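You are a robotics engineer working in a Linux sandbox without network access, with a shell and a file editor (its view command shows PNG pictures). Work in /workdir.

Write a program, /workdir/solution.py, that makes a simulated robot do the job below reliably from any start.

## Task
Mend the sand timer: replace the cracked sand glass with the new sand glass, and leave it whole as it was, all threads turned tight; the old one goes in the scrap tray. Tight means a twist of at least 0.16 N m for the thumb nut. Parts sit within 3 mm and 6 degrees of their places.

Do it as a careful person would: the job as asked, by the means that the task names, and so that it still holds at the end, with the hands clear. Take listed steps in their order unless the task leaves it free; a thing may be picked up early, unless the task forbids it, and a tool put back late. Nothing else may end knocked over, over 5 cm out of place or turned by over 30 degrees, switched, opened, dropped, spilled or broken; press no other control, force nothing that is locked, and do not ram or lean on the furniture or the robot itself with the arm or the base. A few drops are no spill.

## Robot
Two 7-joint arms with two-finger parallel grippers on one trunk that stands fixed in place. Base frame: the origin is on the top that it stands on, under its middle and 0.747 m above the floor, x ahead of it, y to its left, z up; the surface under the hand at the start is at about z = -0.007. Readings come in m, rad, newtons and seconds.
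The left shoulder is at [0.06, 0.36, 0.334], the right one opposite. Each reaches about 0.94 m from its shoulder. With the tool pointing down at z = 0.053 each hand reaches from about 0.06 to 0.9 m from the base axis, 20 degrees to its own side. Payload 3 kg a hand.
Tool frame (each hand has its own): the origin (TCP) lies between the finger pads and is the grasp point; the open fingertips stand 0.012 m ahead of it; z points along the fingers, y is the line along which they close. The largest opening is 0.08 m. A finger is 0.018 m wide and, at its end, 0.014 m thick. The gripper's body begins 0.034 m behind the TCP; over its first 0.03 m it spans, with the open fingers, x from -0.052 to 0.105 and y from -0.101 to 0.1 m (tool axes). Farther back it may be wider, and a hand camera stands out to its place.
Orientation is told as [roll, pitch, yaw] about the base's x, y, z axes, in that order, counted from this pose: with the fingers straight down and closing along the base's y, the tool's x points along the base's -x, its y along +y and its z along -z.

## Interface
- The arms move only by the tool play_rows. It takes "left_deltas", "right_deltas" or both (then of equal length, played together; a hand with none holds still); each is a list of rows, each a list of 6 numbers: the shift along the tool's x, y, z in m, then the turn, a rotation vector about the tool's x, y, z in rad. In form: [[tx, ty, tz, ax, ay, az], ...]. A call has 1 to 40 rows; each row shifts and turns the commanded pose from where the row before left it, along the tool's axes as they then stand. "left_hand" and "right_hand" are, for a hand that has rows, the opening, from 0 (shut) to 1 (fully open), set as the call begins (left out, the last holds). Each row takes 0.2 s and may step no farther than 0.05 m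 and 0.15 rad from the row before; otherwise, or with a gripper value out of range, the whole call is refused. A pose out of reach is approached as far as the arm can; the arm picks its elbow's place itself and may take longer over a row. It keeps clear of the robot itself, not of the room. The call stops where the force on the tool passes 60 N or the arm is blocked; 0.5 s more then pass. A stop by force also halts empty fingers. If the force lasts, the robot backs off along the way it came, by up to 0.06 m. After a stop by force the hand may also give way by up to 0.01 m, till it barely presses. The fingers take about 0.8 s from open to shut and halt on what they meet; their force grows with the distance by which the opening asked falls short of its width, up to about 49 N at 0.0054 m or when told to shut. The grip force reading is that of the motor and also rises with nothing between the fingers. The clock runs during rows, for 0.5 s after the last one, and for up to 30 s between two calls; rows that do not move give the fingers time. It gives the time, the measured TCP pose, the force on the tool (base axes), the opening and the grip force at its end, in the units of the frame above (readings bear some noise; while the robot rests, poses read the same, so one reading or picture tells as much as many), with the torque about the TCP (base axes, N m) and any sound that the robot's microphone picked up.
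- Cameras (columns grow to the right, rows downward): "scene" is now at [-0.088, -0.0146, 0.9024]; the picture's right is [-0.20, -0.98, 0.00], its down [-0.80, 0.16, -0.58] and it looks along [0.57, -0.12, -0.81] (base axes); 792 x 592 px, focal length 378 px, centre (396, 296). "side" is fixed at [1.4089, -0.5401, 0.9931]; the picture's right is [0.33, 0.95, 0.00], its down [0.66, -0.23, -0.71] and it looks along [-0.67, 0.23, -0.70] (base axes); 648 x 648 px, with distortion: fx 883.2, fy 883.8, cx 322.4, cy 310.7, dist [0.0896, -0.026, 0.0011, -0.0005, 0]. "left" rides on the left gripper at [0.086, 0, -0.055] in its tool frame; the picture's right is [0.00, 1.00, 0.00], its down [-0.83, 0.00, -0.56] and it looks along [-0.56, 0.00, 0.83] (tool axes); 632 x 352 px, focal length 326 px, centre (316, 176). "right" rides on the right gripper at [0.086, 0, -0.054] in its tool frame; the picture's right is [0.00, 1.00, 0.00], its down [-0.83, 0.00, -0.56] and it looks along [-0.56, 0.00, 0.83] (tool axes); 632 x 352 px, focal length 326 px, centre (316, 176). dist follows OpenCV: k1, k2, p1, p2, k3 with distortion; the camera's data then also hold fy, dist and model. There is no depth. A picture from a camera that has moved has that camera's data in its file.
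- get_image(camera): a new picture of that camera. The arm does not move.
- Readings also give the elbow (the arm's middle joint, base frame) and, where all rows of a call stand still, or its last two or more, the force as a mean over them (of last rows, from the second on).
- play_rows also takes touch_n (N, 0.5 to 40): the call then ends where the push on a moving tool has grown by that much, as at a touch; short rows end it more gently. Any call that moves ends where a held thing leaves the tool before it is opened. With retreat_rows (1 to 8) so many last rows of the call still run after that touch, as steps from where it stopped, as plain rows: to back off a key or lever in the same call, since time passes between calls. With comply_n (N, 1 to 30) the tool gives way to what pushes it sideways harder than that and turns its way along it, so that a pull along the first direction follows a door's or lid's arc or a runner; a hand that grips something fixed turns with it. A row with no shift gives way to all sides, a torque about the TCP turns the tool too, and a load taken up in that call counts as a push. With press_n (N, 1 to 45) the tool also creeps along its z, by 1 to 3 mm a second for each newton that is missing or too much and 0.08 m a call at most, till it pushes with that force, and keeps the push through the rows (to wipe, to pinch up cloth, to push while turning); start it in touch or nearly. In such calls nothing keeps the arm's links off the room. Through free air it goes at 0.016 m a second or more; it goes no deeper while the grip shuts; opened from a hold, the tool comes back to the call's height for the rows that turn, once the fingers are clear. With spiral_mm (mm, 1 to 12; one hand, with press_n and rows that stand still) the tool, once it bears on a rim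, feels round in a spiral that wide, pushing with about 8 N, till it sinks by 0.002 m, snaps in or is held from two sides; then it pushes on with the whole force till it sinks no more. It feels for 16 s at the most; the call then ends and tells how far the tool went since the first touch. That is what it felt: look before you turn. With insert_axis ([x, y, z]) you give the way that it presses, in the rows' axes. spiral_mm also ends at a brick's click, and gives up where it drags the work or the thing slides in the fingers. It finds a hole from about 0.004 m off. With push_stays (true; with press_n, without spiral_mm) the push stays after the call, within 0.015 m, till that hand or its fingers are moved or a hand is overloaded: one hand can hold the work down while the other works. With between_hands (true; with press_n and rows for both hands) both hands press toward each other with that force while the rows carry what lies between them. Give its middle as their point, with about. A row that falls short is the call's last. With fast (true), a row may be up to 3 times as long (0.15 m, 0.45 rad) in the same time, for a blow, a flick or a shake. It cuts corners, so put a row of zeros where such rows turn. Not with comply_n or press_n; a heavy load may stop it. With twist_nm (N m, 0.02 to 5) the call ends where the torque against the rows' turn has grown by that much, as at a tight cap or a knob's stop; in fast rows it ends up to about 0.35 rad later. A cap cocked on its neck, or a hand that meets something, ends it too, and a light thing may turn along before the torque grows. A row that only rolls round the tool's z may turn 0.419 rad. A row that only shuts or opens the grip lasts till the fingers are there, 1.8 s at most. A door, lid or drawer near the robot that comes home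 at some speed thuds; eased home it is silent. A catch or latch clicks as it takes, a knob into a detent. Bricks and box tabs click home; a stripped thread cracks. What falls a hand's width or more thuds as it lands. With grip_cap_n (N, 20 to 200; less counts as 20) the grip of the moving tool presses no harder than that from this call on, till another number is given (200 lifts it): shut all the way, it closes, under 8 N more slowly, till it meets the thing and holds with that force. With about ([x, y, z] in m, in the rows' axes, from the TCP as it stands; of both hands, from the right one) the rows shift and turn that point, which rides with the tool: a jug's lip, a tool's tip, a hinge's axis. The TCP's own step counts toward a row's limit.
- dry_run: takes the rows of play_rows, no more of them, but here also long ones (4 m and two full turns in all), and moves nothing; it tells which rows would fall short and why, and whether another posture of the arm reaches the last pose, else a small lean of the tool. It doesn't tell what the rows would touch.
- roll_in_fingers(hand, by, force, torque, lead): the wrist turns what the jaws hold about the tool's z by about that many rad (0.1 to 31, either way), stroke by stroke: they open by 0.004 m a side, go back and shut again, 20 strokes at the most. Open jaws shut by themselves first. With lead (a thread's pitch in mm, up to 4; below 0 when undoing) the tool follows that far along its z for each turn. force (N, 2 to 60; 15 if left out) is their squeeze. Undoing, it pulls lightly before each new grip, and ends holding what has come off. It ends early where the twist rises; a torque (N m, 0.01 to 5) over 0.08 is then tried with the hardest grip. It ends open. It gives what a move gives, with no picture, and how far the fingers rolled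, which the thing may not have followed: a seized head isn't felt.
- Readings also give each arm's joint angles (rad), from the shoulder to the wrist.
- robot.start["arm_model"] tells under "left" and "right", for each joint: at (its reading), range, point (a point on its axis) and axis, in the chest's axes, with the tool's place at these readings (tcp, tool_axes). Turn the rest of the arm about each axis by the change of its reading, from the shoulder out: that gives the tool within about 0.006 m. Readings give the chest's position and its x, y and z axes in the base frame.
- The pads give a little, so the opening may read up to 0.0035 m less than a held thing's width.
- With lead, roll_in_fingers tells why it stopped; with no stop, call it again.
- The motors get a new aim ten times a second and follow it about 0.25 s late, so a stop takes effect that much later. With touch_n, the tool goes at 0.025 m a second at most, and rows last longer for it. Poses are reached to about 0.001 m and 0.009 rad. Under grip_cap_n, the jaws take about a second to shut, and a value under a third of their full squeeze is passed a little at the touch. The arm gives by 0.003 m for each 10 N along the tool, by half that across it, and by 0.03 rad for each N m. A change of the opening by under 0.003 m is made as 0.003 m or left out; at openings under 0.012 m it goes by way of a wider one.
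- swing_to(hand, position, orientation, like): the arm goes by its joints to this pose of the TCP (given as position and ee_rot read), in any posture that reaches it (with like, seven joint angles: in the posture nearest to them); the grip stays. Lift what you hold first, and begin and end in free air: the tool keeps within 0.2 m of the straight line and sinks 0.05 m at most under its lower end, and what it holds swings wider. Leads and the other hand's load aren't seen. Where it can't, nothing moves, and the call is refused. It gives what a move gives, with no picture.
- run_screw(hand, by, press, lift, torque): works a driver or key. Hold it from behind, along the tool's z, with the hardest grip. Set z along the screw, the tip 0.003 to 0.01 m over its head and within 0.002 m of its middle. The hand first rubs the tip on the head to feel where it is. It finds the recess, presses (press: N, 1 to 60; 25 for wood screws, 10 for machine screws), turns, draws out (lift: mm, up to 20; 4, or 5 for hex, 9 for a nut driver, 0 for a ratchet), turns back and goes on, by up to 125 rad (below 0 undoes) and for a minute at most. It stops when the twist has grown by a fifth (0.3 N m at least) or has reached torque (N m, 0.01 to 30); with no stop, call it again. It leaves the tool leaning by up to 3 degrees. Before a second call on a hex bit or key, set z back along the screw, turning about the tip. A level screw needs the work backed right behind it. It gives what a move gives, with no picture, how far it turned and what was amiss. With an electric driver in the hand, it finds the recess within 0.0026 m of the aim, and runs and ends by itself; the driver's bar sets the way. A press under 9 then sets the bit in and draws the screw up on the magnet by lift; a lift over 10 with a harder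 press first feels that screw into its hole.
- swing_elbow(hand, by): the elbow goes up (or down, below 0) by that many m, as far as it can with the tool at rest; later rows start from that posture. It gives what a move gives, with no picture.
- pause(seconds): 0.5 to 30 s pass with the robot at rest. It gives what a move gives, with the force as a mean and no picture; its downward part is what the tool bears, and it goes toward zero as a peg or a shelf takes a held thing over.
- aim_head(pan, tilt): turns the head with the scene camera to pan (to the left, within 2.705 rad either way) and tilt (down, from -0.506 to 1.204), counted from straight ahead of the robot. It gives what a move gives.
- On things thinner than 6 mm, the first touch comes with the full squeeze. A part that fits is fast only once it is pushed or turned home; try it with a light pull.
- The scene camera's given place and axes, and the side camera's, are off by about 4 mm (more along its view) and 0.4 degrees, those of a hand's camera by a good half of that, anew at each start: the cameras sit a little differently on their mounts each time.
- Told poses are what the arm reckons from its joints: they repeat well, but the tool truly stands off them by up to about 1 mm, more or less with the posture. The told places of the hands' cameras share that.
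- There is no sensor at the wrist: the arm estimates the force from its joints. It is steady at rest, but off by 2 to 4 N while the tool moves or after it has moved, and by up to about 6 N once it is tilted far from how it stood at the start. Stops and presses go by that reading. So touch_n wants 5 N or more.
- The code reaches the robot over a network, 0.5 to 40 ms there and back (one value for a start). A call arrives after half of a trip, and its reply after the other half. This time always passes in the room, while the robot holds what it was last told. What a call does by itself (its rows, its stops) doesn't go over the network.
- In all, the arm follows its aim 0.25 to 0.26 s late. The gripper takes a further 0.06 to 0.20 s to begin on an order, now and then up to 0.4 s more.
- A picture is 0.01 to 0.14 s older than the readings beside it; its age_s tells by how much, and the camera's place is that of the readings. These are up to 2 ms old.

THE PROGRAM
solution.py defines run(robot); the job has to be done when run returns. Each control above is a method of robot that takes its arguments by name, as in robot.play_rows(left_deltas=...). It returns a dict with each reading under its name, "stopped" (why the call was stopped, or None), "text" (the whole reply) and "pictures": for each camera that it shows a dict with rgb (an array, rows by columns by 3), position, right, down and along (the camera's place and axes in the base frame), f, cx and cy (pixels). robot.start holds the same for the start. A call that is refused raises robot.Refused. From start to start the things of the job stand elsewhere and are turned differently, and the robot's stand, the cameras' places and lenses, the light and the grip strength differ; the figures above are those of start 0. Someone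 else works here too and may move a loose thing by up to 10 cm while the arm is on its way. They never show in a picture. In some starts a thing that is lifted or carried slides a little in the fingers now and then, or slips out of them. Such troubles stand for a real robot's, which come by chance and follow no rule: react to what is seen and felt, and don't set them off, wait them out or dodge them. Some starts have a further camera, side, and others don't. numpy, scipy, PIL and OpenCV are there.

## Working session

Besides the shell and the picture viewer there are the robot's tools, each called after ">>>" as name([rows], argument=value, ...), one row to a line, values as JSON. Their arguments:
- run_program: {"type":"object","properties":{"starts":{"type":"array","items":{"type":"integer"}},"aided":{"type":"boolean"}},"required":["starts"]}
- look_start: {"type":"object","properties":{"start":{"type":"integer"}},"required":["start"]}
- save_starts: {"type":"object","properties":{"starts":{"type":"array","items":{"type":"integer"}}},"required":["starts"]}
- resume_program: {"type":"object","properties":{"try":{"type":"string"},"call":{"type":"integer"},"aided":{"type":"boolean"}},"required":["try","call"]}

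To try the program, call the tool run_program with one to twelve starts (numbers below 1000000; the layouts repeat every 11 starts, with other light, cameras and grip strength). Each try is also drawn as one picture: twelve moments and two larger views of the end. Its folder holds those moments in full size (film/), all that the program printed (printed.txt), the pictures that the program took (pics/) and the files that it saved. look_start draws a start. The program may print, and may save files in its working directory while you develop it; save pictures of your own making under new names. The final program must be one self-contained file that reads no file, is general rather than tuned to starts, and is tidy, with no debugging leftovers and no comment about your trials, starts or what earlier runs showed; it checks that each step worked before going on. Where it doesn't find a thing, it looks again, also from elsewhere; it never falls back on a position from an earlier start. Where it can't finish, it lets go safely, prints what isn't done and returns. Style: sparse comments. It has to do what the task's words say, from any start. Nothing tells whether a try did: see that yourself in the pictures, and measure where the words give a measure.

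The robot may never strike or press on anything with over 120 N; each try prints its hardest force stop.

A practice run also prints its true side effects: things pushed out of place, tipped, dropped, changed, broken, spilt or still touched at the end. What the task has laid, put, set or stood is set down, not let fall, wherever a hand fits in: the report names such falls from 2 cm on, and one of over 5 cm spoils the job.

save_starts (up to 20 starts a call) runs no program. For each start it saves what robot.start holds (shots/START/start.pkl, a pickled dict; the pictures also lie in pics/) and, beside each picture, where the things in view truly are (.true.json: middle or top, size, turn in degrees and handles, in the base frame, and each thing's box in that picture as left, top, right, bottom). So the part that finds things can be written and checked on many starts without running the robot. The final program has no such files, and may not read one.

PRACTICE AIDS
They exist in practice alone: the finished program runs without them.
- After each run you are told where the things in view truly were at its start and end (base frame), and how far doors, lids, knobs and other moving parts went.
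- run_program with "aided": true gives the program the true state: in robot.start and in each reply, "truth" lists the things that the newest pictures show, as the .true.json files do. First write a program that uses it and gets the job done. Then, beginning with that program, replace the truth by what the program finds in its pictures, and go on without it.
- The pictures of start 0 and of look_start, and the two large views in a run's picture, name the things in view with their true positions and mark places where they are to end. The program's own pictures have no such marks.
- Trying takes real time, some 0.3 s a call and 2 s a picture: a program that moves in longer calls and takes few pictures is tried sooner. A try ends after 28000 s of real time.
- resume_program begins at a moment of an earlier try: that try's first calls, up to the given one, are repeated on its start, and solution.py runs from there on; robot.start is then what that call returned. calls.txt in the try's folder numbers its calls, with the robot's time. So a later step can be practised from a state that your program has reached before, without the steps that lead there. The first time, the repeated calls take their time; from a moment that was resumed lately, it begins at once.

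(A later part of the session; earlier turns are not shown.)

```bash
cd /workdir; cat > /tmp/summ.py <<'E'
import json,pickle,glob
import numpy as np
for s in range(20):
    d=pickle.load(open(f'shots/{s}/start.pkl','rb'))
    t=json.load(open(f'shots/{s}/pics/000_scene.true.json'))['things']
    print('---',s,list(d['pictures']),d['left_position'],d['right_position'],d['left_ee_rot'],d['right_ee_rot'],d['head pan, tilt'], d['chest position'])
    for x in t:
        print('   ',x['name'],x.get('centre',x.get('top')),x['size'],x['yaw'],x.get('tilt'),x.get('foot_top_z'))
E
python3 /tmp/summ.py | head -230; python3 -c "
import cv2,scipy,numpy,PIL;print(cv2.__version__,scipy.__version__,numpy.__version__,PIL.__version__)"; python3 -c "import matplotlib"; python3 -c "import mujoco"; python3 -c "import sklearn";python3 -c "import torch"; which gcc g++ cc
```

```text
--- 0 ['scene', 'right', 'left', 'side'] [0.5757, -0.0013, 0.4093] [0.4225, -0.4498, 0.4028] [0.0, 0.0, 0.0] [0.0, 0.0, 0.002] [-0.199, 0.949] [0.0002, -0.0001, 0.334]
    timer frame [0.501, -0.275, 0.078] [0.116, 0.116, 0.17] 107.0 0 [-0.007, 0.164]
    new sand glass [0.351, 0.007, 0.059] [0.047, 0.047, 0.116] 42.0 0 [0.001, 0.117]
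    top plate [0.501, -0.275, 0.157] [0.115, 0.115, 0.026] 107.0 0 [0.144, 0.17]
    thumb nut [0.458, -0.288, 0.164] [0.024, 0.023, 0.02] 107.0 0 [0.154, 0.174]
    thumb nut [0.534, -0.306, 0.164] [0.024, 0.023, 0.02] 107.0 0 [0.154, 0.174]
    thumb nut [0.511, -0.232, 0.164] [0.024, 0.023, 0.02] 107.0 0 [0.154, 0.174]
    cracked sand glass [0.501, -0.275, 0.081] [0.047, 0.047, 0.116] 107.0 0 [0.023, 0.139]
    scrap tray [0.726, -0.397, -0.003] [0.104, 0.164] 141.0 None None
    timer leaflet [0.331, -0.377, 0.126] [0.42, 0.193, 0.265] 131.0 0 [-0.007, 0.259]
--- 1 ['scene', 'right', 'left', 'side'] [0.55, -0.0342, 0.3791] [0.6944, -0.3597, 0.3794] [0.0, 0.0, 0.0] [0.0, 0.0, 0.0] [-0.241, 0.998] [-0.0001, -0.0001, 0.3339]
    timer frame [0.441, -0.2, 0.083] [0.116, 0.116, 0.17] 115.0 0 [-0.002, 0.168]
    new sand glass [0.322, -0.063, 0.064] [0.047, 0.047, 0.116] 76.0 0 [0.006, 0.122]
    top plate [0.441, -0.2, 0.161] [0.115, 0.115, 0.026] 115.0 0 [0.148, 0.174]
    thumb nut [0.401, -0.219, 0.168] [0.024, 0.023, 0.02] 115.0 0 [0.158, 0.178]
    thumb nut [0.478, -0.225, 0.168] [0.024, 0.023, 0.02] 115.0 0 [0.158, 0.178]
    thumb nut [0.445, -0.155, 0.168] [0.024, 0.023, 0.02] 115.0 0 [0.158, 0.178]
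    cracked sand glass [0.441, -0.2, 0.086] [0.047, 0.047, 0.116] 115.0 0 [0.028, 0.144]
    scrap tray [0.67, -0.399, 0.002] [0.104, 0.164] 137.0 None None
    scrap tray [0.67, -0.399, 0.013] [0.11, 0.17, 0.03] 137.0 0 [-0.002, 0.028]
--- 2 ['scene', 'right', 'left', 'side'] [0.5281, 0.296, 0.433] [0.5469, -0.2235, 0.3383] [0.0, 0.0, -0.001] [0.002, 0.0, 0.002] [0.089, 1.073] [0.0, -0.0001, 0.334]
    timer frame [0.363, 0.07, 0.081] [0.116, 0.116, 0.17] 110.0 0 [-0.004, 0.166]
    new sand glass [0.436, 0.281, 0.062] [0.047, 0.047, 0.116] -157.0 0 [0.004, 0.12]
    top plate [0.363, 0.07, 0.159] [0.115, 0.115, 0.026] 110.0 0 [0.146, 0.172]
    thumb nut [0.321, 0.055, 0.166] [0.024, 0.023, 0.02] 110.0 0 [0.156, 0.176]
    thumb nut [0.398, 0.041, 0.166] [0.024, 0.023, 0.02] 110.0 0 [0.156, 0.176]
    thumb nut [0.371, 0.114, 0.166] [0.024, 0.023, 0.02] 110.0 0 [0.156, 0.176]
    cracked sand glass [0.363, 0.07, 0.084] [0.047, 0.047, 0.116] 110.0 0 [0.026, 0.142]
    scrap tray [0.39, -0.261, 0.0] [0.104, 0.164] 54.0 None None
    scrap tray [0.39, -0.261, 0.011] [0.11, 0.17, 0.03] 54.0 0 [-0.004, 0.026]
    spares board [0.472, 0.321, 0.003] [0.2, 0.26, 0.014] 75.0 0 [-0.004, 0.01]
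--- 3 ['scene', 'right', 'left', 'side'] [0.5632, 0.2363, 0.3783] [0.5986, -0.2106, 0.3508] [0.0, 0.0, 0.0] [0.0, 0.0, 0.002] [0.079, 0.953] [-0.0001, -0.0001, 0.3339]
    timer frame [0.544, 0.058, 0.081] [0.116, 0.116, 0.17] 61.0 0 [-0.004, 0.167]
    new sand glass [0.501, 0.269, 0.062] [0.047, 0.047, 0.116] -107.0 0 [0.004, 0.12]
    top plate [0.544, 0.058, 0.16] [0.115, 0.115, 0.026] 61.0 0 [0.147, 0.173]
    thumb nut [0.504, 0.079, 0.167] [0.024, 0.023, 0.02] 61.0 0 [0.157, 0.177]
    thumb nut [0.545, 0.013, 0.167] [0.024, 0.023, 0.02] 61.0 0 [0.157, 0.177]
    thumb nut [0.582, 0.081, 0.167] [0.024, 0.023, 0.02] 61.0 0 [0.157, 0.177]
    cracked sand glass [0.544, 0.058, 0.084] [0.047, 0.047, 0.116] 61.0 0 [0.026, 0.142]
    scrap tray [0.497, -0.222, 0.0] [0.104, 0.164] 103.0 None None
    scrap tray [0.497, -0.222, 0.011] [0.11, 0.17, 0.03] 103.0 0 [-0.004, 0.026]
    spares board [0.509, 0.312, 0.003] [0.2, 0.26, 0.014] 89.0 0 [-0.004, 0.01]
--- 4 ['scene', 'right', 'left', 'side'] [0.5724, 0.2013, 0.3685] [0.4886, -0.2112, 0.3368] [0.0, 0.0, 0.0] [-0.002, 0.0, -0.002] [-0.134, 1.063] [-0.0, -0.0001, 0.334]
    timer frame [0.36, 0.055, 0.083] [0.116, 0.116, 0.17] 123.0 0 [-0.002, 0.168]
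    new sand glass [0.419, 0.228, 0.064] [0.047, 0.047, 0.116] 56.0 0 [0.006, 0.122]
    top plate [0.36, 0.054, 0.161] [0.115, 0.115, 0.026] 123.0 0 [0.148, 0.174]
    thumb nut [0.322, 0.03, 0.168] [0.024, 0.023, 0.02] 123.0 0 [0.158, 0.178]
    thumb nut [0.4, 0.034, 0.168] [0.024, 0.023, 0.02] 123.0 0 [0.158, 0.178]
    thumb nut [0.357, 0.099, 0.168] [0.024, 0.023, 0.02] 123.0 0 [0.158, 0.178]
    cracked sand glass [0.36, 0.055, 0.086] [0.047, 0.047, 0.116] 123.0 0 [0.028, 0.144]
    scrap tray [0.414, -0.284, 0.002] [0.104, 0.164] 112.0 None None
    scrap tray [0.414, -0.284, 0.013] [0.11, 0.17, 0.03] 112.0 0 [-0.002, 0.028]
    spares board [0.439, 0.283, 0.005] [0.2, 0.26, 0.014] 97.0 0 [-0.002, 0.012]
--- 5 ['scene', 'right', 'left', 'side'] [0.4842, -0.0235, 0.4136] [0.4843, -0.4571, 0.4149] [0.0, 0.0, 0.0] [0.0, 0.002, 0.002] [-0.12, 0.972] [0.0001, -0.0, 0.3339]
    timer frame [0.472, -0.207, 0.081] [0.116, 0.116, 0.17] 170.0 0 [-0.005, 0.166]
    new sand glass [0.343, 0.012, 0.061] [0.047, 0.047, 0.116] 110.0 0 [0.003, 0.119]
    top plate [0.472, -0.207, 0.159] [0.115, 0.115, 0.026] 170.0 0 [0.146, 0.172]
    thumb nut [0.465, -0.252, 0.166] [0.024, 0.023, 0.02] 170.0 0 [0.156, 0.176]
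    thumb nut [0.514, -0.191, 0.166] [0.024, 0.023, 0.02] 170.0 0 [0.156, 0.176]
    thumb nut [0.437, -0.178, 0.166] [0.024, 0.023, 0.02] 170.0 0 [0.156, 0.176]
    cracked sand glass [0.472, -0.207, 0.083] [0.047, 0.047, 0.116] 170.0 0 [0.025, 0.141]
    scrap tray [0.754, -0.347, -0.001] [0.104, 0.164] 108.0 None None
    timer leaflet [0.278, -0.292, 0.128] [0.42, 0.193, 0.265] 137.0 0 [-0.005, 0.261]
    spares board [0.354, 0.063, 0.002] [0.2, 0.26, 0.014] 112.0 0 [-0.005, 0.009]
--- 6 ['scene', 'right', 'left', 'side'] [0.5341, 0.0875, 0.3359] [0.4232, -0.2975, 0.3713] [0.0, 0.0, 0.0] [0.002, 0.0, -0.002] [-0.138, 1.011] [-0.0001, -0.0001, 0.3339]
    timer frame [0.425, -0.062, 0.077] [0.116, 0.116, 0.17] 112.0 0 [-0.008, 0.162]
    new sand glass [0.54, 0.219, 0.058] [0.047, 0.047, 0.116] 4.0 0 [0.0, 0.116]
    top plate [0.425, -0.062, 0.155] [0.115, 0.115, 0.026] 112.0 0 [0.142, 0.168]
    thumb nut [0.383, -0.079, 0.162] [0.024, 0.023, 0.02] 112.0 0 [0.152, 0.172]
    thumb nut [0.46, -0.089, 0.162] [0.024, 0.023, 0.02] 112.0 0 [0.152, 0.172]
    thumb nut [0.431, -0.017, 0.162] [0.024, 0.023, 0.02] 112.0 0 [0.152, 0.172]
    cracked sand glass [0.425, -0.062, 0.08] [0.047, 0.047, 0.116] 112.0 0 [0.022, 0.138]
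    scrap tray [0.502, -0.276, -0.004] [0.104, 0.164] 67.0 None None
    scrap tray [0.502, -0.276, 0.007] [0.11, 0.17, 0.03] 67.0 0 [-0.008, 0.022]
    spares board [0.516, 0.294, -0.001] [0.2, 0.26, 0.014] 82.0 0 [-0.008, 0.006]
    timer leaflet [0.192, 0.068, 0.125] [0.42, 0.193, 0.265] 81.0 0 [-0.008, 0.257]
--- 7 ['scene', 'right', 'left', 'side'] [0.5434, 0.4029, 0.3664] [0.4923, -0.1472, 0.4237] [0.0, 0.002, 0.003] [0.0, 0.0, 0.0] [0.103, 0.965] [0.0001, 0.0002, 0.334]
    timer frame [0.499, 0.13, 0.081] [0.116, 0.116, 0.17] 133.0 0 [-0.005, 0.166]
    new sand glass [0.411, 0.318, 0.061] [0.047, 0.047, 0.116] -158.0 0 [0.003, 0.119]
    top plate [0.498, 0.13, 0.159] [0.115, 0.115, 0.026] 133.0 0 [0.146, 0.172]
    thumb nut [0.466, 0.099, 0.166] [0.024, 0.023, 0.02] 133.0 0 [0.156, 0.176]
    thumb nut [0.542, 0.117, 0.166] [0.024, 0.023, 0.02] 133.0 0 [0.156, 0.176]
    thumb nut [0.488, 0.174, 0.166] [0.024, 0.023, 0.02] 133.0 0 [0.156, 0.176]
    cracked sand glass [0.499, 0.13, 0.083] [0.047, 0.047, 0.116] 133.0 0 [0.025, 0.141]
    scrap tray [0.49, -0.223, -0.001] [0.104, 0.164] 104.0 None None
    spares board [0.439, 0.363, 0.002] [0.2, 0.26, 0.014] 88.0 0 [-0.005, 0.009]
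    scrap tray [0.49, -0.223, 0.01] [0.11, 0.17, 0.03] 104.0 0 [-0.005, 0.025]
--- 8 ['scene', 'right', 'left', 'side'] [0.6034, 0.0019, 0.4258] [0.4419, -0.4392, 0.3765] [0.0, 0.0, 0.0] [0.0, 0.0, -0.002] [-0.213, 0.974] [0.0001, 0.0, 0.3342]
    timer frame [0.498, -0.215, 0.075] [0.116, 0.116, 0.17] 59.0 0 [-0.01, 0.161]
    new sand glass [0.362, -0.012, 0.056] [0.047, 0.047, 0.116] -26.0 0 [-0.002, 0.114]
    top plate [0.498, -0.215, 0.154] [0.115, 0.115, 0.026] 59.0 0 [0.141, 0.167]
    thumb nut [0.459, -0.192, 0.161] [0.024, 0.023, 0.02] 59.0 0 [0.151, 0.171]
    thumb nut [0.497, -0.26, 0.161] [0.024, 0.023, 0.02] 59.0 0 [0.151, 0.171]
    thumb nut [0.537, -0.193, 0.161] [0.024, 0.023, 0.02] 59.0 0 [0.151, 0.171]
    cracked sand glass [0.498, -0.215, 0.078] [0.047, 0.047, 0.116] 59.0 0 [0.02, 0.136]
    scrap tray [0.661, -0.448, -0.006] [0.104, 0.164] 126.0 None None
    timer leaflet [0.249, -0.305, 0.123] [0.42, 0.193, 0.265] 130.0 0 [-0.01, 0.255]
    scrap tray [0.661, -0.448, 0.005] [0.11, 0.17, 0.03] 126.0 0 [-0.01, 0.02]
--- 9 ['scene', 'right', 'left', 'side'] [0.6576, 0.1729, 0.4086] [0.5458, -0.3388, 0.4054] [0.0, 0.0, 0.0] [0.0, 0.002, -0.002] [0.106, 1.011] [-0.0002, 0.0001, 0.3341]
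    timer frame [0.448, -0.053, 0.076] [0.116, 0.116, 0.17] 48.0 0 [-0.009, 0.161]
    new sand glass [0.372, 0.283, 0.057] [0.047, 0.047, 0.116] 82.0 0 [-0.001, 0.115]
    top plate [0.448, -0.053, 0.154] [0.115, 0.115, 0.026] 48.0 0 [0.141, 0.167]
    thumb nut [0.415, -0.023, 0.161] [0.024, 0.023, 0.02] 48.0 0 [0.151, 0.171]
    thumb nut [0.439, -0.097, 0.161] [0.024, 0.023, 0.02] 48.0 0 [0.151, 0.171]
    thumb nut [0.491, -0.039, 0.161] [0.024, 0.023, 0.02] 48.0 0 [0.151, 0.171]
    cracked sand glass [0.448, -0.053, 0.079] [0.047, 0.047, 0.116] 48.0 0 [0.021, 0.137]
    scrap tray [0.517, -0.245, -0.005] [0.104, 0.164] 63.0 None None
    scrap tray [0.517, -0.245, 0.006] [0.11, 0.17, 0.03] 63.0 0 [-0.009, 0.021]
--- 10 ['scene', 'right', 'left', 'side'] [0.4972, 0.2055, 0.3938] [0.5665, -0.1833, 0.3694] [-0.002, -0.002, 0.002] [0.0, 0.0, 0.0] [0.042, 0.942] [-0.0, -0.0, 0.3338]
    timer frame [0.503, 0.062, 0.079] [0.116, 0.116, 0.17] 133.0 0 [-0.006, 0.164]
    new sand glass [0.433, 0.357, 0.06] [0.047, 0.047, 0.116] 76.0 0 [0.002, 0.118]
    top plate [0.503, 0.062, 0.157] [0.115, 0.115, 0.026] 133.0 0 [0.144, 0.17]
    thumb nut [0.47, 0.031, 0.164] [0.024, 0.023, 0.02] 133.0 0 [0.154, 0.174]
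    thumb nut [0.546, 0.049, 0.164] [0.024, 0.023, 0.02] 133.0 0 [0.154, 0.174]
    thumb nut [0.493, 0.106, 0.164] [0.024, 0.023, 0.02] 133.0 0 [0.154, 0.174]
    cracked sand glass [0.503, 0.062, 0.082] [0.047, 0.047, 0.116] 133.0 0 [0.024, 0.14]
    scrap tray [0.514, -0.151, -0.002] [0.104, 0.164] 130.0 None None
    scrap tray [0.514, -0.151, 0.009] [0.11, 0.17, 0.03] 130.0 0 [-0.006, 0.024]
--- 11 ['scene', 'right', 'left', 'side'] [0.4808, -0.0642, 0.4092] [0.4339, -0.4875, 0.4172] [0.0, 0.0, 0.0] [0.0, 0.0, 0.0] [-0.232, 0.946] [0.0, 0.0001, 0.3341]
    timer frame [0.501, -0.275, 0.078] [0.116, 0.116, 0.17] 107.0 0 [-0.007, 0.164]
    new sand glass [0.351, 0.007, 0.059] [0.047, 0.047, 0.116] 42.0 0 [0.001, 0.117]
    top plate [0.501, -0.275, 0.157] [0.115, 0.115, 0.026] 107.0 0 [0.144, 0.17]
    thumb nut [0.458, -0.288, 0.164] [0.024, 0.023, 0.02] 107.0 0 [0.154, 0.174]
    thumb nut [0.534, -0.306, 0.164] [0.024, 0.023, 0.02] 107.0 0 [0.154, 0.174]
    thumb nut [0.511, -0.232, 0.164] [0.024, 0.023, 0.02] 107.0 0 [0.154, 0.174]
    cracked sand glass [0.501, -0.275, 0.081] [0.047, 0.047, 0.116] 107.0 0 [0.023, 0.139]
    scrap tray [0.726, -0.397, -0.003] [0.104, 0.164] 141.0 None None
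    timer leaflet [0.331, -0.377, 0.126] [0.42, 0.193, 0.265] 131.0 0 [-0.007, 0.259]
--- 12 ['scene', 'right', 'left', 'side'] [0.4852, 0.0168, 0.4082] [0.6943, -0.3597, 0.3896] [0.0, 0.0, 0.0] [0.0, 0.0, 0.0] [-0.241, 0.984] [0.0001, 0.0001, 0.334]
    timer frame [0.441, -0.2, 0.083] [0.116, 0.116, 0.17] 115.0 0 [-0.002, 0.168]
    new sand glass [0.322, -0.063, 0.064] [0.047, 0.047, 0.116] 76.0 0 [0.006, 0.122]
    top plate [0.441, -0.2, 0.161] [0.115, 0.115, 0.026] 115.0 0 [0.148, 0.174]
    thumb nut [0.401, -0.219, 0.168] [0.024, 0.023, 0.02] 115.0 0 [0.158, 0.178]
    thumb nut [0.478, -0.225, 0.168] [0.024, 0.023, 0.02] 115.0 0 [0.158, 0.178]
    thumb nut [0.445, -0.155, 0.168] [0.024, 0.023, 0.02] 115.0 0 [0.158, 0.178]
    cracked sand glass [0.441, -0.2, 0.086] [0.047, 0.047, 0.116] 115.0 0 [0.028, 0.144]
    scrap tray [0.67, -0.399, 0.002] [0.104, 0.164] 137.0 None None
    scrap tray [0.67, -0.399, 0.013] [0.11, 0.17, 0.03] 137.0 0 [-0.002, 0.028]
    spares board [0.309, 0.012, 0.005] [0.2, 0.26, 0.014] 127.0 0 [-0.002, 0.012]
--- 13 ['scene', 'right', 'left', 'side'] [0.5094, 0.2217, 0.4205] [0.6413, -0.2228, 0.4223] [0.0, 0.0, 0.0] [0.0, -0.002, 0.001] [0.0, 1.051] [-0.0001, 0.0001, 0.334]
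    timer frame [0.363, 0.07, 0.081] [0.116, 0.116, 0.17] 110.0 0 [-0.004, 0.166]
    new sand glass [0.436, 0.282, 0.062] [0.047, 0.047, 0.116] -157.0 0 [0.004, 0.12]
    top plate [0.363, 0.07, 0.159] [0.115, 0.115, 0.026] 110.0 0 [0.146, 0.172]
    thumb nut [0.321, 0.055, 0.166] [0.024, 0.023, 0.02] 110.0 0 [0.156, 0.176]
    thumb nut [0.398, 0.041, 0.166] [0.024, 0.023, 0.02] 110.0 0 [0.156, 0.176]
    thumb nut [0.371, 0.115, 0.166] [0.024, 0.023, 0.02] 110.0 0 [0.156, 0.176]
    cracked sand glass [0.363, 0.07, 0.084] [0.047, 0.047, 0.116] 110.0 0 [0.026, 0.142]
    scrap tray [0.391, -0.261, 0.0] [0.104, 0.164] 54.0 None None
    spares board [0.472, 0.322, 0.003] [0.2, 0.26, 0.014] 75.0 0 [-0.004, 0.01]
--- 14 ['scene', 'right', 'left', 'side'] [0.4606, 0.2532, 0.4169] [0.4889, -0.1665, 0.3959] [0.0, 0.0, -0.002] [0.0, 0.0, 0.0] [-0.096, 0.948] [0.0002, -0.0, 0.3342]
    timer frame [0.544, 0.058, 0.081] [0.116, 0.116, 0.17] 61.0 0 [-0.004, 0.167]
    new sand glass [0.501, 0.269, 0.062] [0.047, 0.047, 0.116] -107.0 0 [0.004, 0.12]
    top plate [0.544, 0.058, 0.16] [0.115, 0.115, 0.026] 61.0 0 [0.147, 0.173]
    thumb nut [0.504, 0.079, 0.167] [0.024, 0.023, 0.02] 61.0 0 [0.157, 0.177]
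    thumb nut [0.545, 0.013, 0.167] [0.024, 0.023, 0.02] 61.0 0 [0.157, 0.177]
    thumb nut [0.582, 0.081, 0.167] [0.024, 0.023, 0.02] 61.0 0 [0.157, 0.177]
    cracked sand glass [0.544, 0.058, 0.084] [0.047, 0.047, 0.116] 61.0 0 [0.026, 0.142]
    scrap tray [0.497, -0.222, 0.0] [0.104, 0.164] 103.0 None None
    scrap tray [0.497, -0.222, 0.011] [0.11, 0.17, 0.03] 103.0 0 [-0.004, 0.026]
    spares board [0.509, 0.312, 0.003] [0.2, 0.26, 0.014] 89.0 0 [-0.004, 0.01]
--- 15 ['scene', 'right', 'left', 'side'] [0.5389, 0.2956, 0.3677] [0.6374, -0.2028, 0.3678] [-0.001, 0.0, -0.002] [0.0, 0.0, 0.0] [-0.115, 1.061] [0.0, -0.0001, 0.3339]
    timer frame [0.36, 0.054, 0.083] [0.116, 0.116, 0.17] 123.0 0 [-0.002, 0.168]
    new sand glass [0.42, 0.228, 0.064] [0.047, 0.047, 0.116] 56.0 0 [0.006, 0.122]
    top plate [0.36, 0.054, 0.161] [0.115, 0.115, 0.026] 123.0 0 [0.148, 0.174]
    thumb nut [0.322, 0.03, 0.168] [0.024, 0.023, 0.02] 123.0 0 [0.158, 0.178]
    thumb nut [0.4, 0.034, 0.168] [0.024, 0.023, 0.02] 123.0 0 [0.158, 0.178]
    thumb nut [0.357, 0.099, 0.168] [0.024, 0.023, 0.02] 123.0 0 [0.158, 0.178]
    cracked sand glass [0.36, 0.054, 0.086] [0.047, 0.047, 0.116] 123.0 0 [0.028, 0.144]
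    scrap tray [0.413, -0.284, 0.002] [0.104, 0.164] 112.0 None None
    spares board [0.439, 0.283, 0.005] [0.2, 0.26, 0.014] 97.0 0 [-0.002, 0.012]
    scrap tray [0.413, -0.284, 0.013] [0.11, 0.17, 0.03] 112.0 0 [-0.002, 0.028]
--- 16 ['scene', 'right', 'left', 'side'] [0.4825, -0.0521, 0.3937] [0.4042, -0.5236, 0.4231] [0.0, 0.0, -0.002] [0.0, 0.0, 0.002] [-0.34, 0.974] [-0.0, 0.0002, 0.3339]
    timer frame [0.472, -0.207, 0.081] [0.116, 0.116, 0.17] 170.0 0 [-0.005, 0.166]
    new sand glass [0.343, 0.012, 0.061] [0.047, 0.047, 0.116] 110.0 0 [0.003, 0.119]
    top plate [0.472, -0.207, 0.159] [0.115, 0.115, 0.026] 170.0 0 [0.146, 0.172]
    thumb nut [0.465, -0.252, 0.166] [0.024, 0.023, 0.02] 170.0 0 [0.156, 0.176]
    thumb nut [0.514, -0.191, 0.166] [0.024, 0.023, 0.02] 170.0 0 [0.156, 0.176]
    thumb nut [0.437, -0.178, 0.166] [0.024, 0.023, 0.02] 170.0 0 [0.156, 0.176]
    cracked sand glass [0.472, -0.207, 0.083] [0.047, 0.047, 0.116] 170.0 0 [0.025, 0.141]
    scrap tray [0.754, -0.347, -0.001] [0.104, 0.164] 108.0 None None
    spares board [0.354, 0.063, 0.002] [0.2, 0.26, 0.014] 112.0 0 [-0.005, 0.009]
    timer leaflet [0.278, -0.292, 0.128] [0.42, 0.193, 0.265] 137.0 0 [-0.005, 0.261]
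--- 17 ['scene', 'right', 'left', 'side'] [0.5882, 0.0753, 0.3437] [0.4242, -0.3023, 0.3539] [0.0, 0.0, 0.002] [0.0, 0.0, 0.0] [0.03, 0.995] [0.0, 0.0001, 0.334]
    timer frame [0.425, -0.062, 0.077] [0.116, 0.116, 0.17] 112.0 0 [-0.008, 0.162]
    new sand glass [0.54, 0.219, 0.058] [0.047, 0.047, 0.116] 4.0 0 [0.0, 0.116]
    top plate [0.425, -0.062, 0.155] [0.115, 0.115, 0.026] 112.0 0 [0.142, 0.168]
    thumb nut [0.383, -0.079, 0.162] [0.024, 0.023, 0.02] 112.0 0 [0.152, 0.172]
    thumb nut [0.46, -0.089, 0.162] [0.024, 0.023, 0.02] 112.0 0 [0.152, 0.172]
    thumb nut [0.431, -0.017, 0.162] [0.024, 0.023, 0.02] 112.0 0 [0.152, 0.172]
    cracked sand glass [0.425, -0.062, 0.08] [0.047, 0.047, 0.116] 112.0 0 [0.022, 0.138]
    scrap tray [0.502, -0.276, -0.004] [0.104, 0.164] 67.0 None None
    scrap tray [0.502, -0.276, 0.007] [0.11, 0.17, 0.03] 67.0 0 [-0.008, 0.022]
    spares board [0.516, 0.294, -0.001] [0.2, 0.26, 0.014] 82.0 0 [-0.008, 0.006]
--- 18 ['scene', 'right', 'left', 'side'] [0.5742, 0.2958, 0.3819] [0.5018, -0.1315, 0.403] [0.0, 0.0, 0.0] [0.0, -0.002, 0.003] [0.07, 0.944] [0.0, 0.0002, 0.3339]
    timer frame [0.499, 0.13, 0.081] [0.116, 0.116, 0.17] 133.0 0 [-0.005, 0.166]
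    new sand glass [0.411, 0.318, 0.061] [0.047, 0.047, 0.116] -158.0 0 [0.003, 0.119]
    top plate [0.498, 0.13, 0.159] [0.115, 0.115, 0.026] 133.0 0 [0.146, 0.172]
    thumb nut [0.466, 0.099, 0.166] [0.024, 0.023, 0.02] 133.0 0 [0.156, 0.176]
    thumb nut [0.542, 0.117, 0.166] [0.024, 0.023, 0.02] 133.0 0 [0.156, 0.176]
    thumb nut [0.488, 0.174, 0.166] [0.024, 0.023, 0.02] 133.0 0 [0.156, 0.176]
    cracked sand glass [0.499, 0.13, 0.083] [0.047, 0.047, 0.116] 133.0 0 [0.025, 0.141]
    scrap tray [0.49, -0.223, -0.001] [0.104, 0.164] 104.0 None None
    scrap tray [0.49, -0.223, 0.01] [0.11, 0.17, 0.03] 104.0 0 [-0.005, 0.025]
    spares board [0.439, 0.363, 0.002] [0.2, 0.26, 0.014] 88.0 0 [-0.005, 0.009]
--- 19 ['scene', 'right', 'left', 'side'] [0.5769, -0.0764, 0.3579] [0.4021, -0.4429, 0.4068] [0.0, 0.0, 0.0] [0.0, 0.0, 0.0] [-0.272, 0.979] [-0.0001, -0.0, 0.334]
    timer frame [0.498, -0.215, 0.075] [0.116, 0.116, 0.17] 59.0 0 [-0.01, 0.161]
    new sand glass [0.362, -0.012, 0.056] [0.047, 0.047, 0.116] -26.0 0 [-0.002, 0.114]
    top plate [0.498, -0.215, 0.154] [0.115, 0.115, 0.026] 59.0 0 [0.141, 0.167]
    thumb nut [0.459, -0.192, 0.161] [0.024, 0.023, 0.02] 59.0 0 [0.151, 0.171]
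    thumb nut [0.497, -0.26, 0.161] [0.024, 0.023, 0.02] 59.0 0 [0.151, 0.171]
    thumb nut [0.537, -0.193, 0.161] [0.024, 0.023, 0.02] 59.0 0 [0.151, 0.171]
    cracked sand glass [0.498, -0.215, 0.078] [0.047, 0.047, 0.116] 59.0 0 [0.02, 0.136]
    scrap tray [0.661, -0.448, -0.006] [0.104, 0.164] 126.0 None None
    timer leaflet [0.249, -0.305, 0.123] [0.42, 0.193, 0.265] 130.0 0 [-0.01, 0.255]
4.12.0 1.16.1 2.3.5 12.3.0Traceback (most recent call last):
  File "<string>", line 1, in <module>
    import matplotlib
ModuleNotFoundError: No module named 'matplotlib'
Traceback (most recent call last):
  File "<string>", line 1, in <module>
    import sklearn
ModuleNotFoundError: No module named 'sklearn'
Traceback (most recent call last):
  File "<string>", line 1, in <module>
    import torch
ModuleNotFoundError: No module named 'torch'
which: no gcc in (/usr/local/sbin:/usr/local/bin:/usr/sbin:/usr/bin:/sbin:/bin)
which: no g++ in (/usr/local/sbin:/usr/local/bin:/usr/sbin:/usr/bin:/sbin:/bin)
which: no cc in (/usr/local/sbin:/usr/local/bin:/usr/sbin:/usr/bin:/sbin:/bin)
```

```bash
cd /workdir; mkdir -p v; cat > v/mont.py <<'E'
import sys,cv2,numpy as np
def mont(files,cols,out,scale=1,labels=None):
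    ims=[cv2.imread(f) if isinstance(f,str) else f for f in files]
    ims=[cv2.resize(i,None,fx=scale,fy=scale,interpolation=cv2.INTER_AREA if scale<1 else cv2.INTER_CUBIC) for i in ims]
    h=max(i.shape[0] for i in ims);w=max(i.shape[1] for i in ims)
    rows=(len(ims)+cols-1)//cols
    M=np.zeros((rows*h,cols*w,3),np.uint8)
    for k,i in enumerate(ims):
        M[k//cols*h:k//cols*h+i.shape[0],k%cols*w:k%cols*w+i.shape[1]]=i
        t=labels[k] if labels else str(k)
        cv2.putText(M,t,(k%cols*w+4,k//cols*h+16),0,0.5,(0,255,255),1)
    cv2.imwrite(out,M)
if __name__=='__main__':
    out,cols,scale=sys.argv[1],int(sys.argv[2]),float(sys.argv[3])
    fs=sys.argv[4:]
    mont(fs,cols,out,scale,[f[-26:] for f in fs])
E
python3 v/mont.py v/a.png 3 0.85 shots/{0,1,2,3,4,5}/pics/000_scene.png;python3 v/mont.py v/b.png 3 0.85 shots/{6,7,8,9,10,11}/pics/000_scene.png; python3 v/mont.py v/c.png 3 1 shots/{0,1,2,3,4,5}/pics/000_side.png
```

```text
(no output)
```

View /workdir/v/a.png

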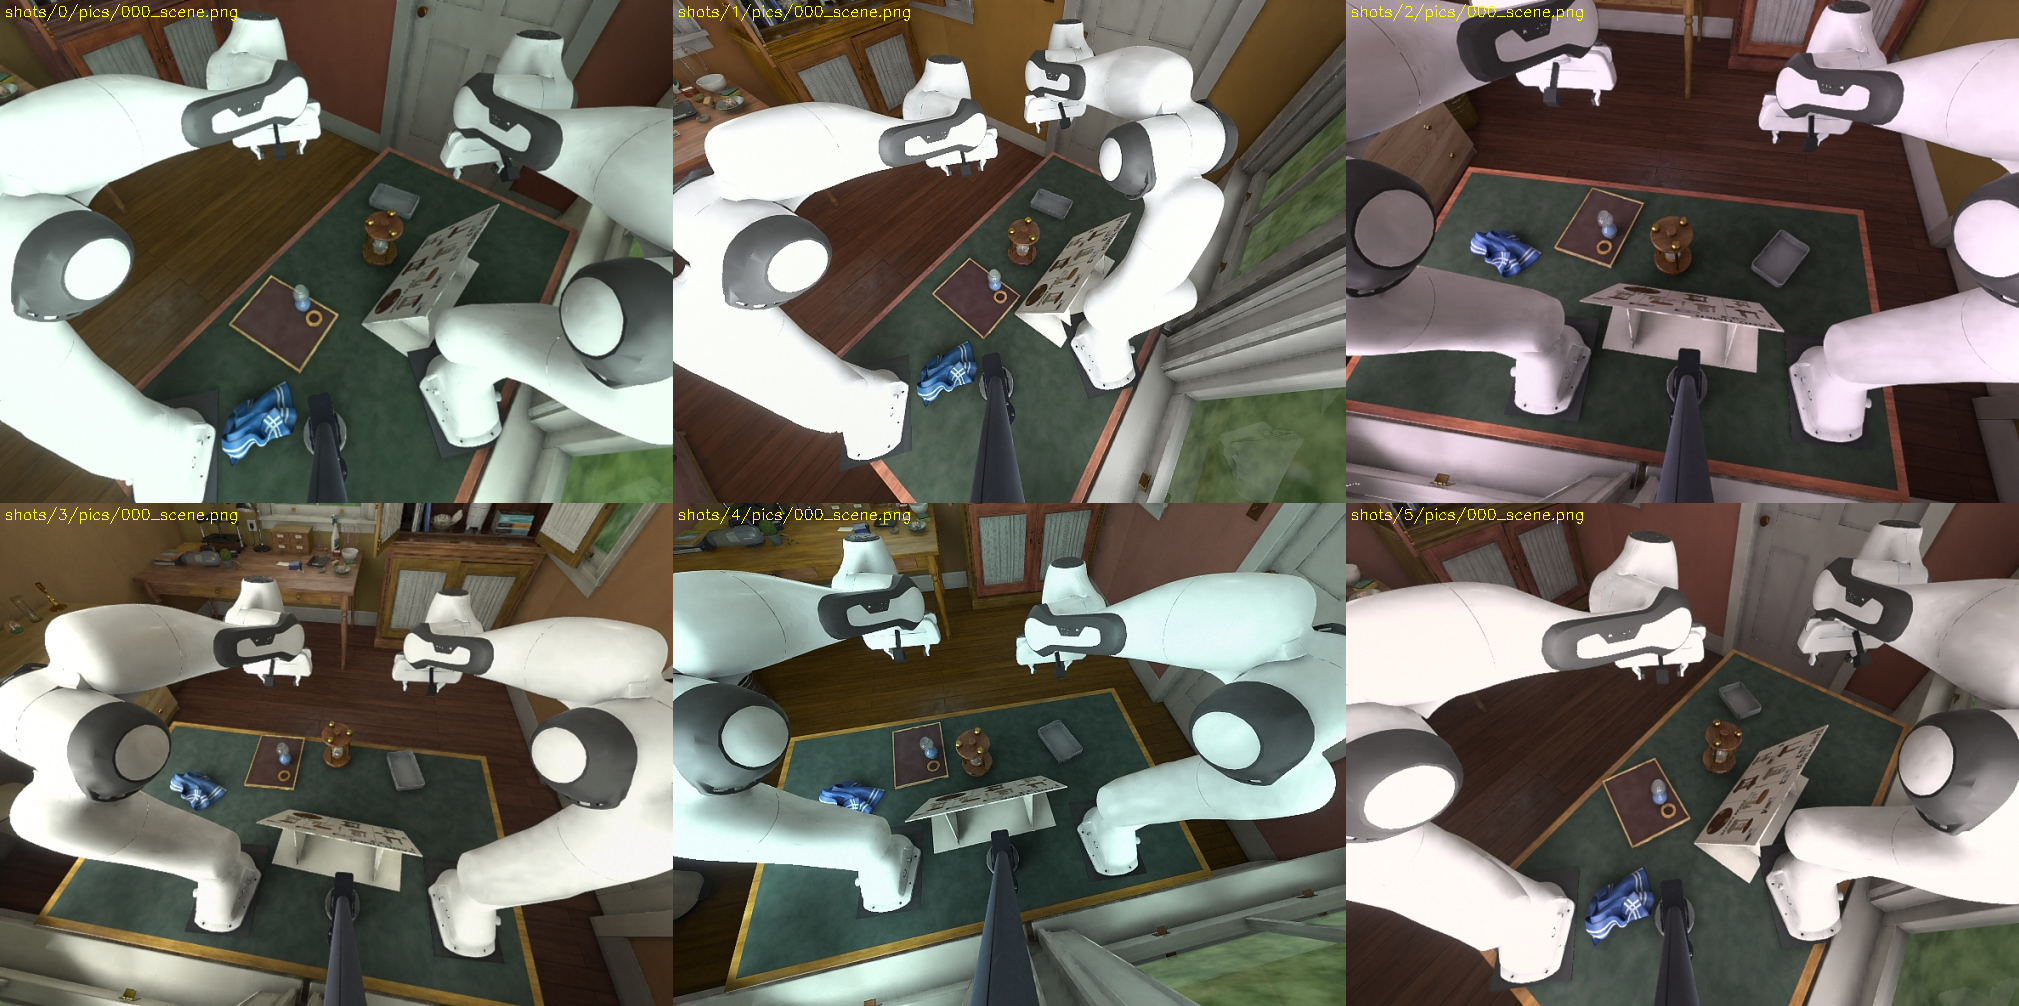

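View /workdir/v/b.png

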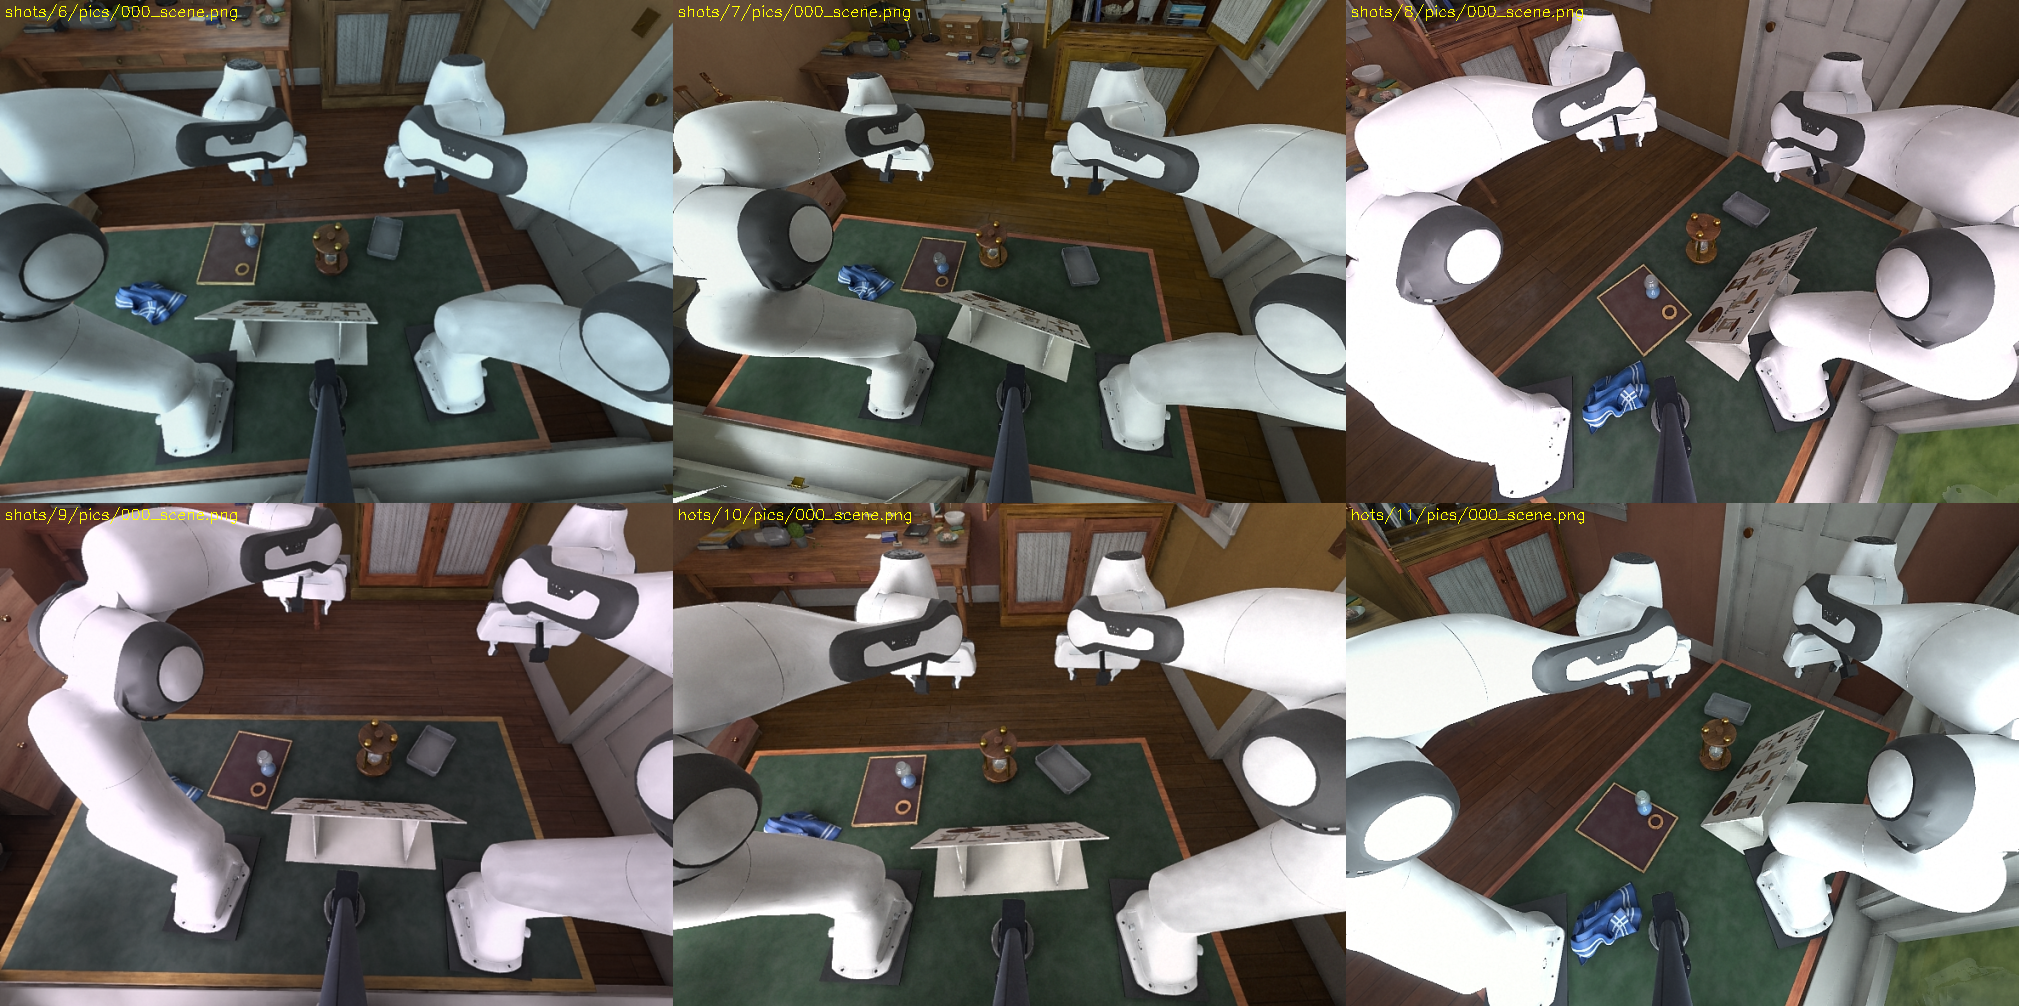

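View /workdir/v/c.png

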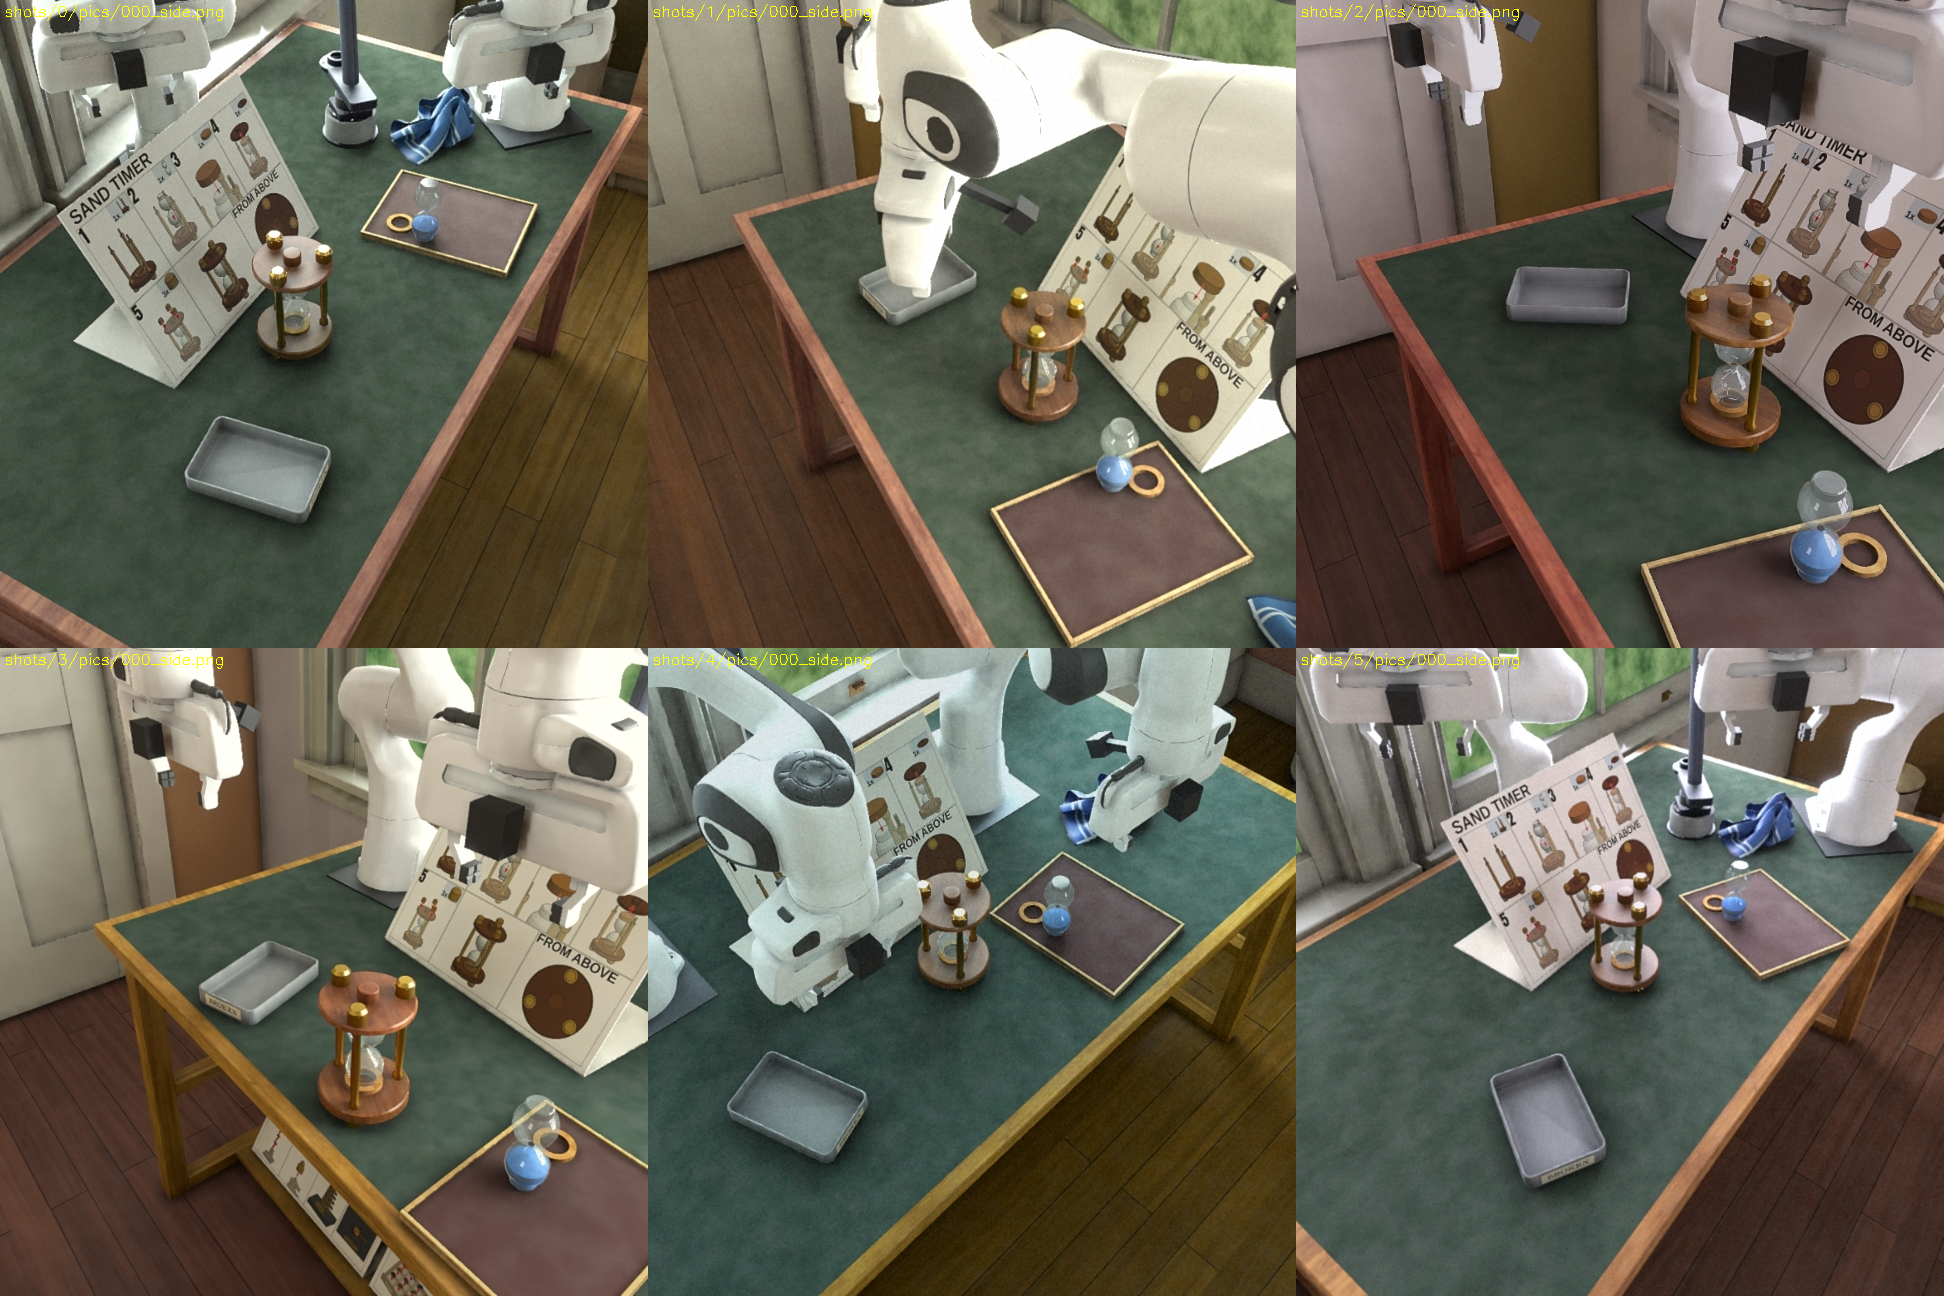

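```bash
cd /workdir; cat > /tmp/z.py <<'E'
import cv2,numpy as np,sys
sys.path.insert(0,'v')
from mont import mont
a=cv2.imread('shots/0/pics/000_side.png')[60:400,50:350]
b=cv2.imread('shots/2/pics/000_side.png')[110:600,370:648]
mont([cv2.resize(a,None,fx=3,fy=3,interpolation=cv2.INTER_CUBIC),cv2.resize(b,None,fx=2.1,fy=2.1,interpolation=cv2.INTER_CUBIC)],2,'v/a.png')
E
python3 /tmp/z.py
```

```text
(no output)
```

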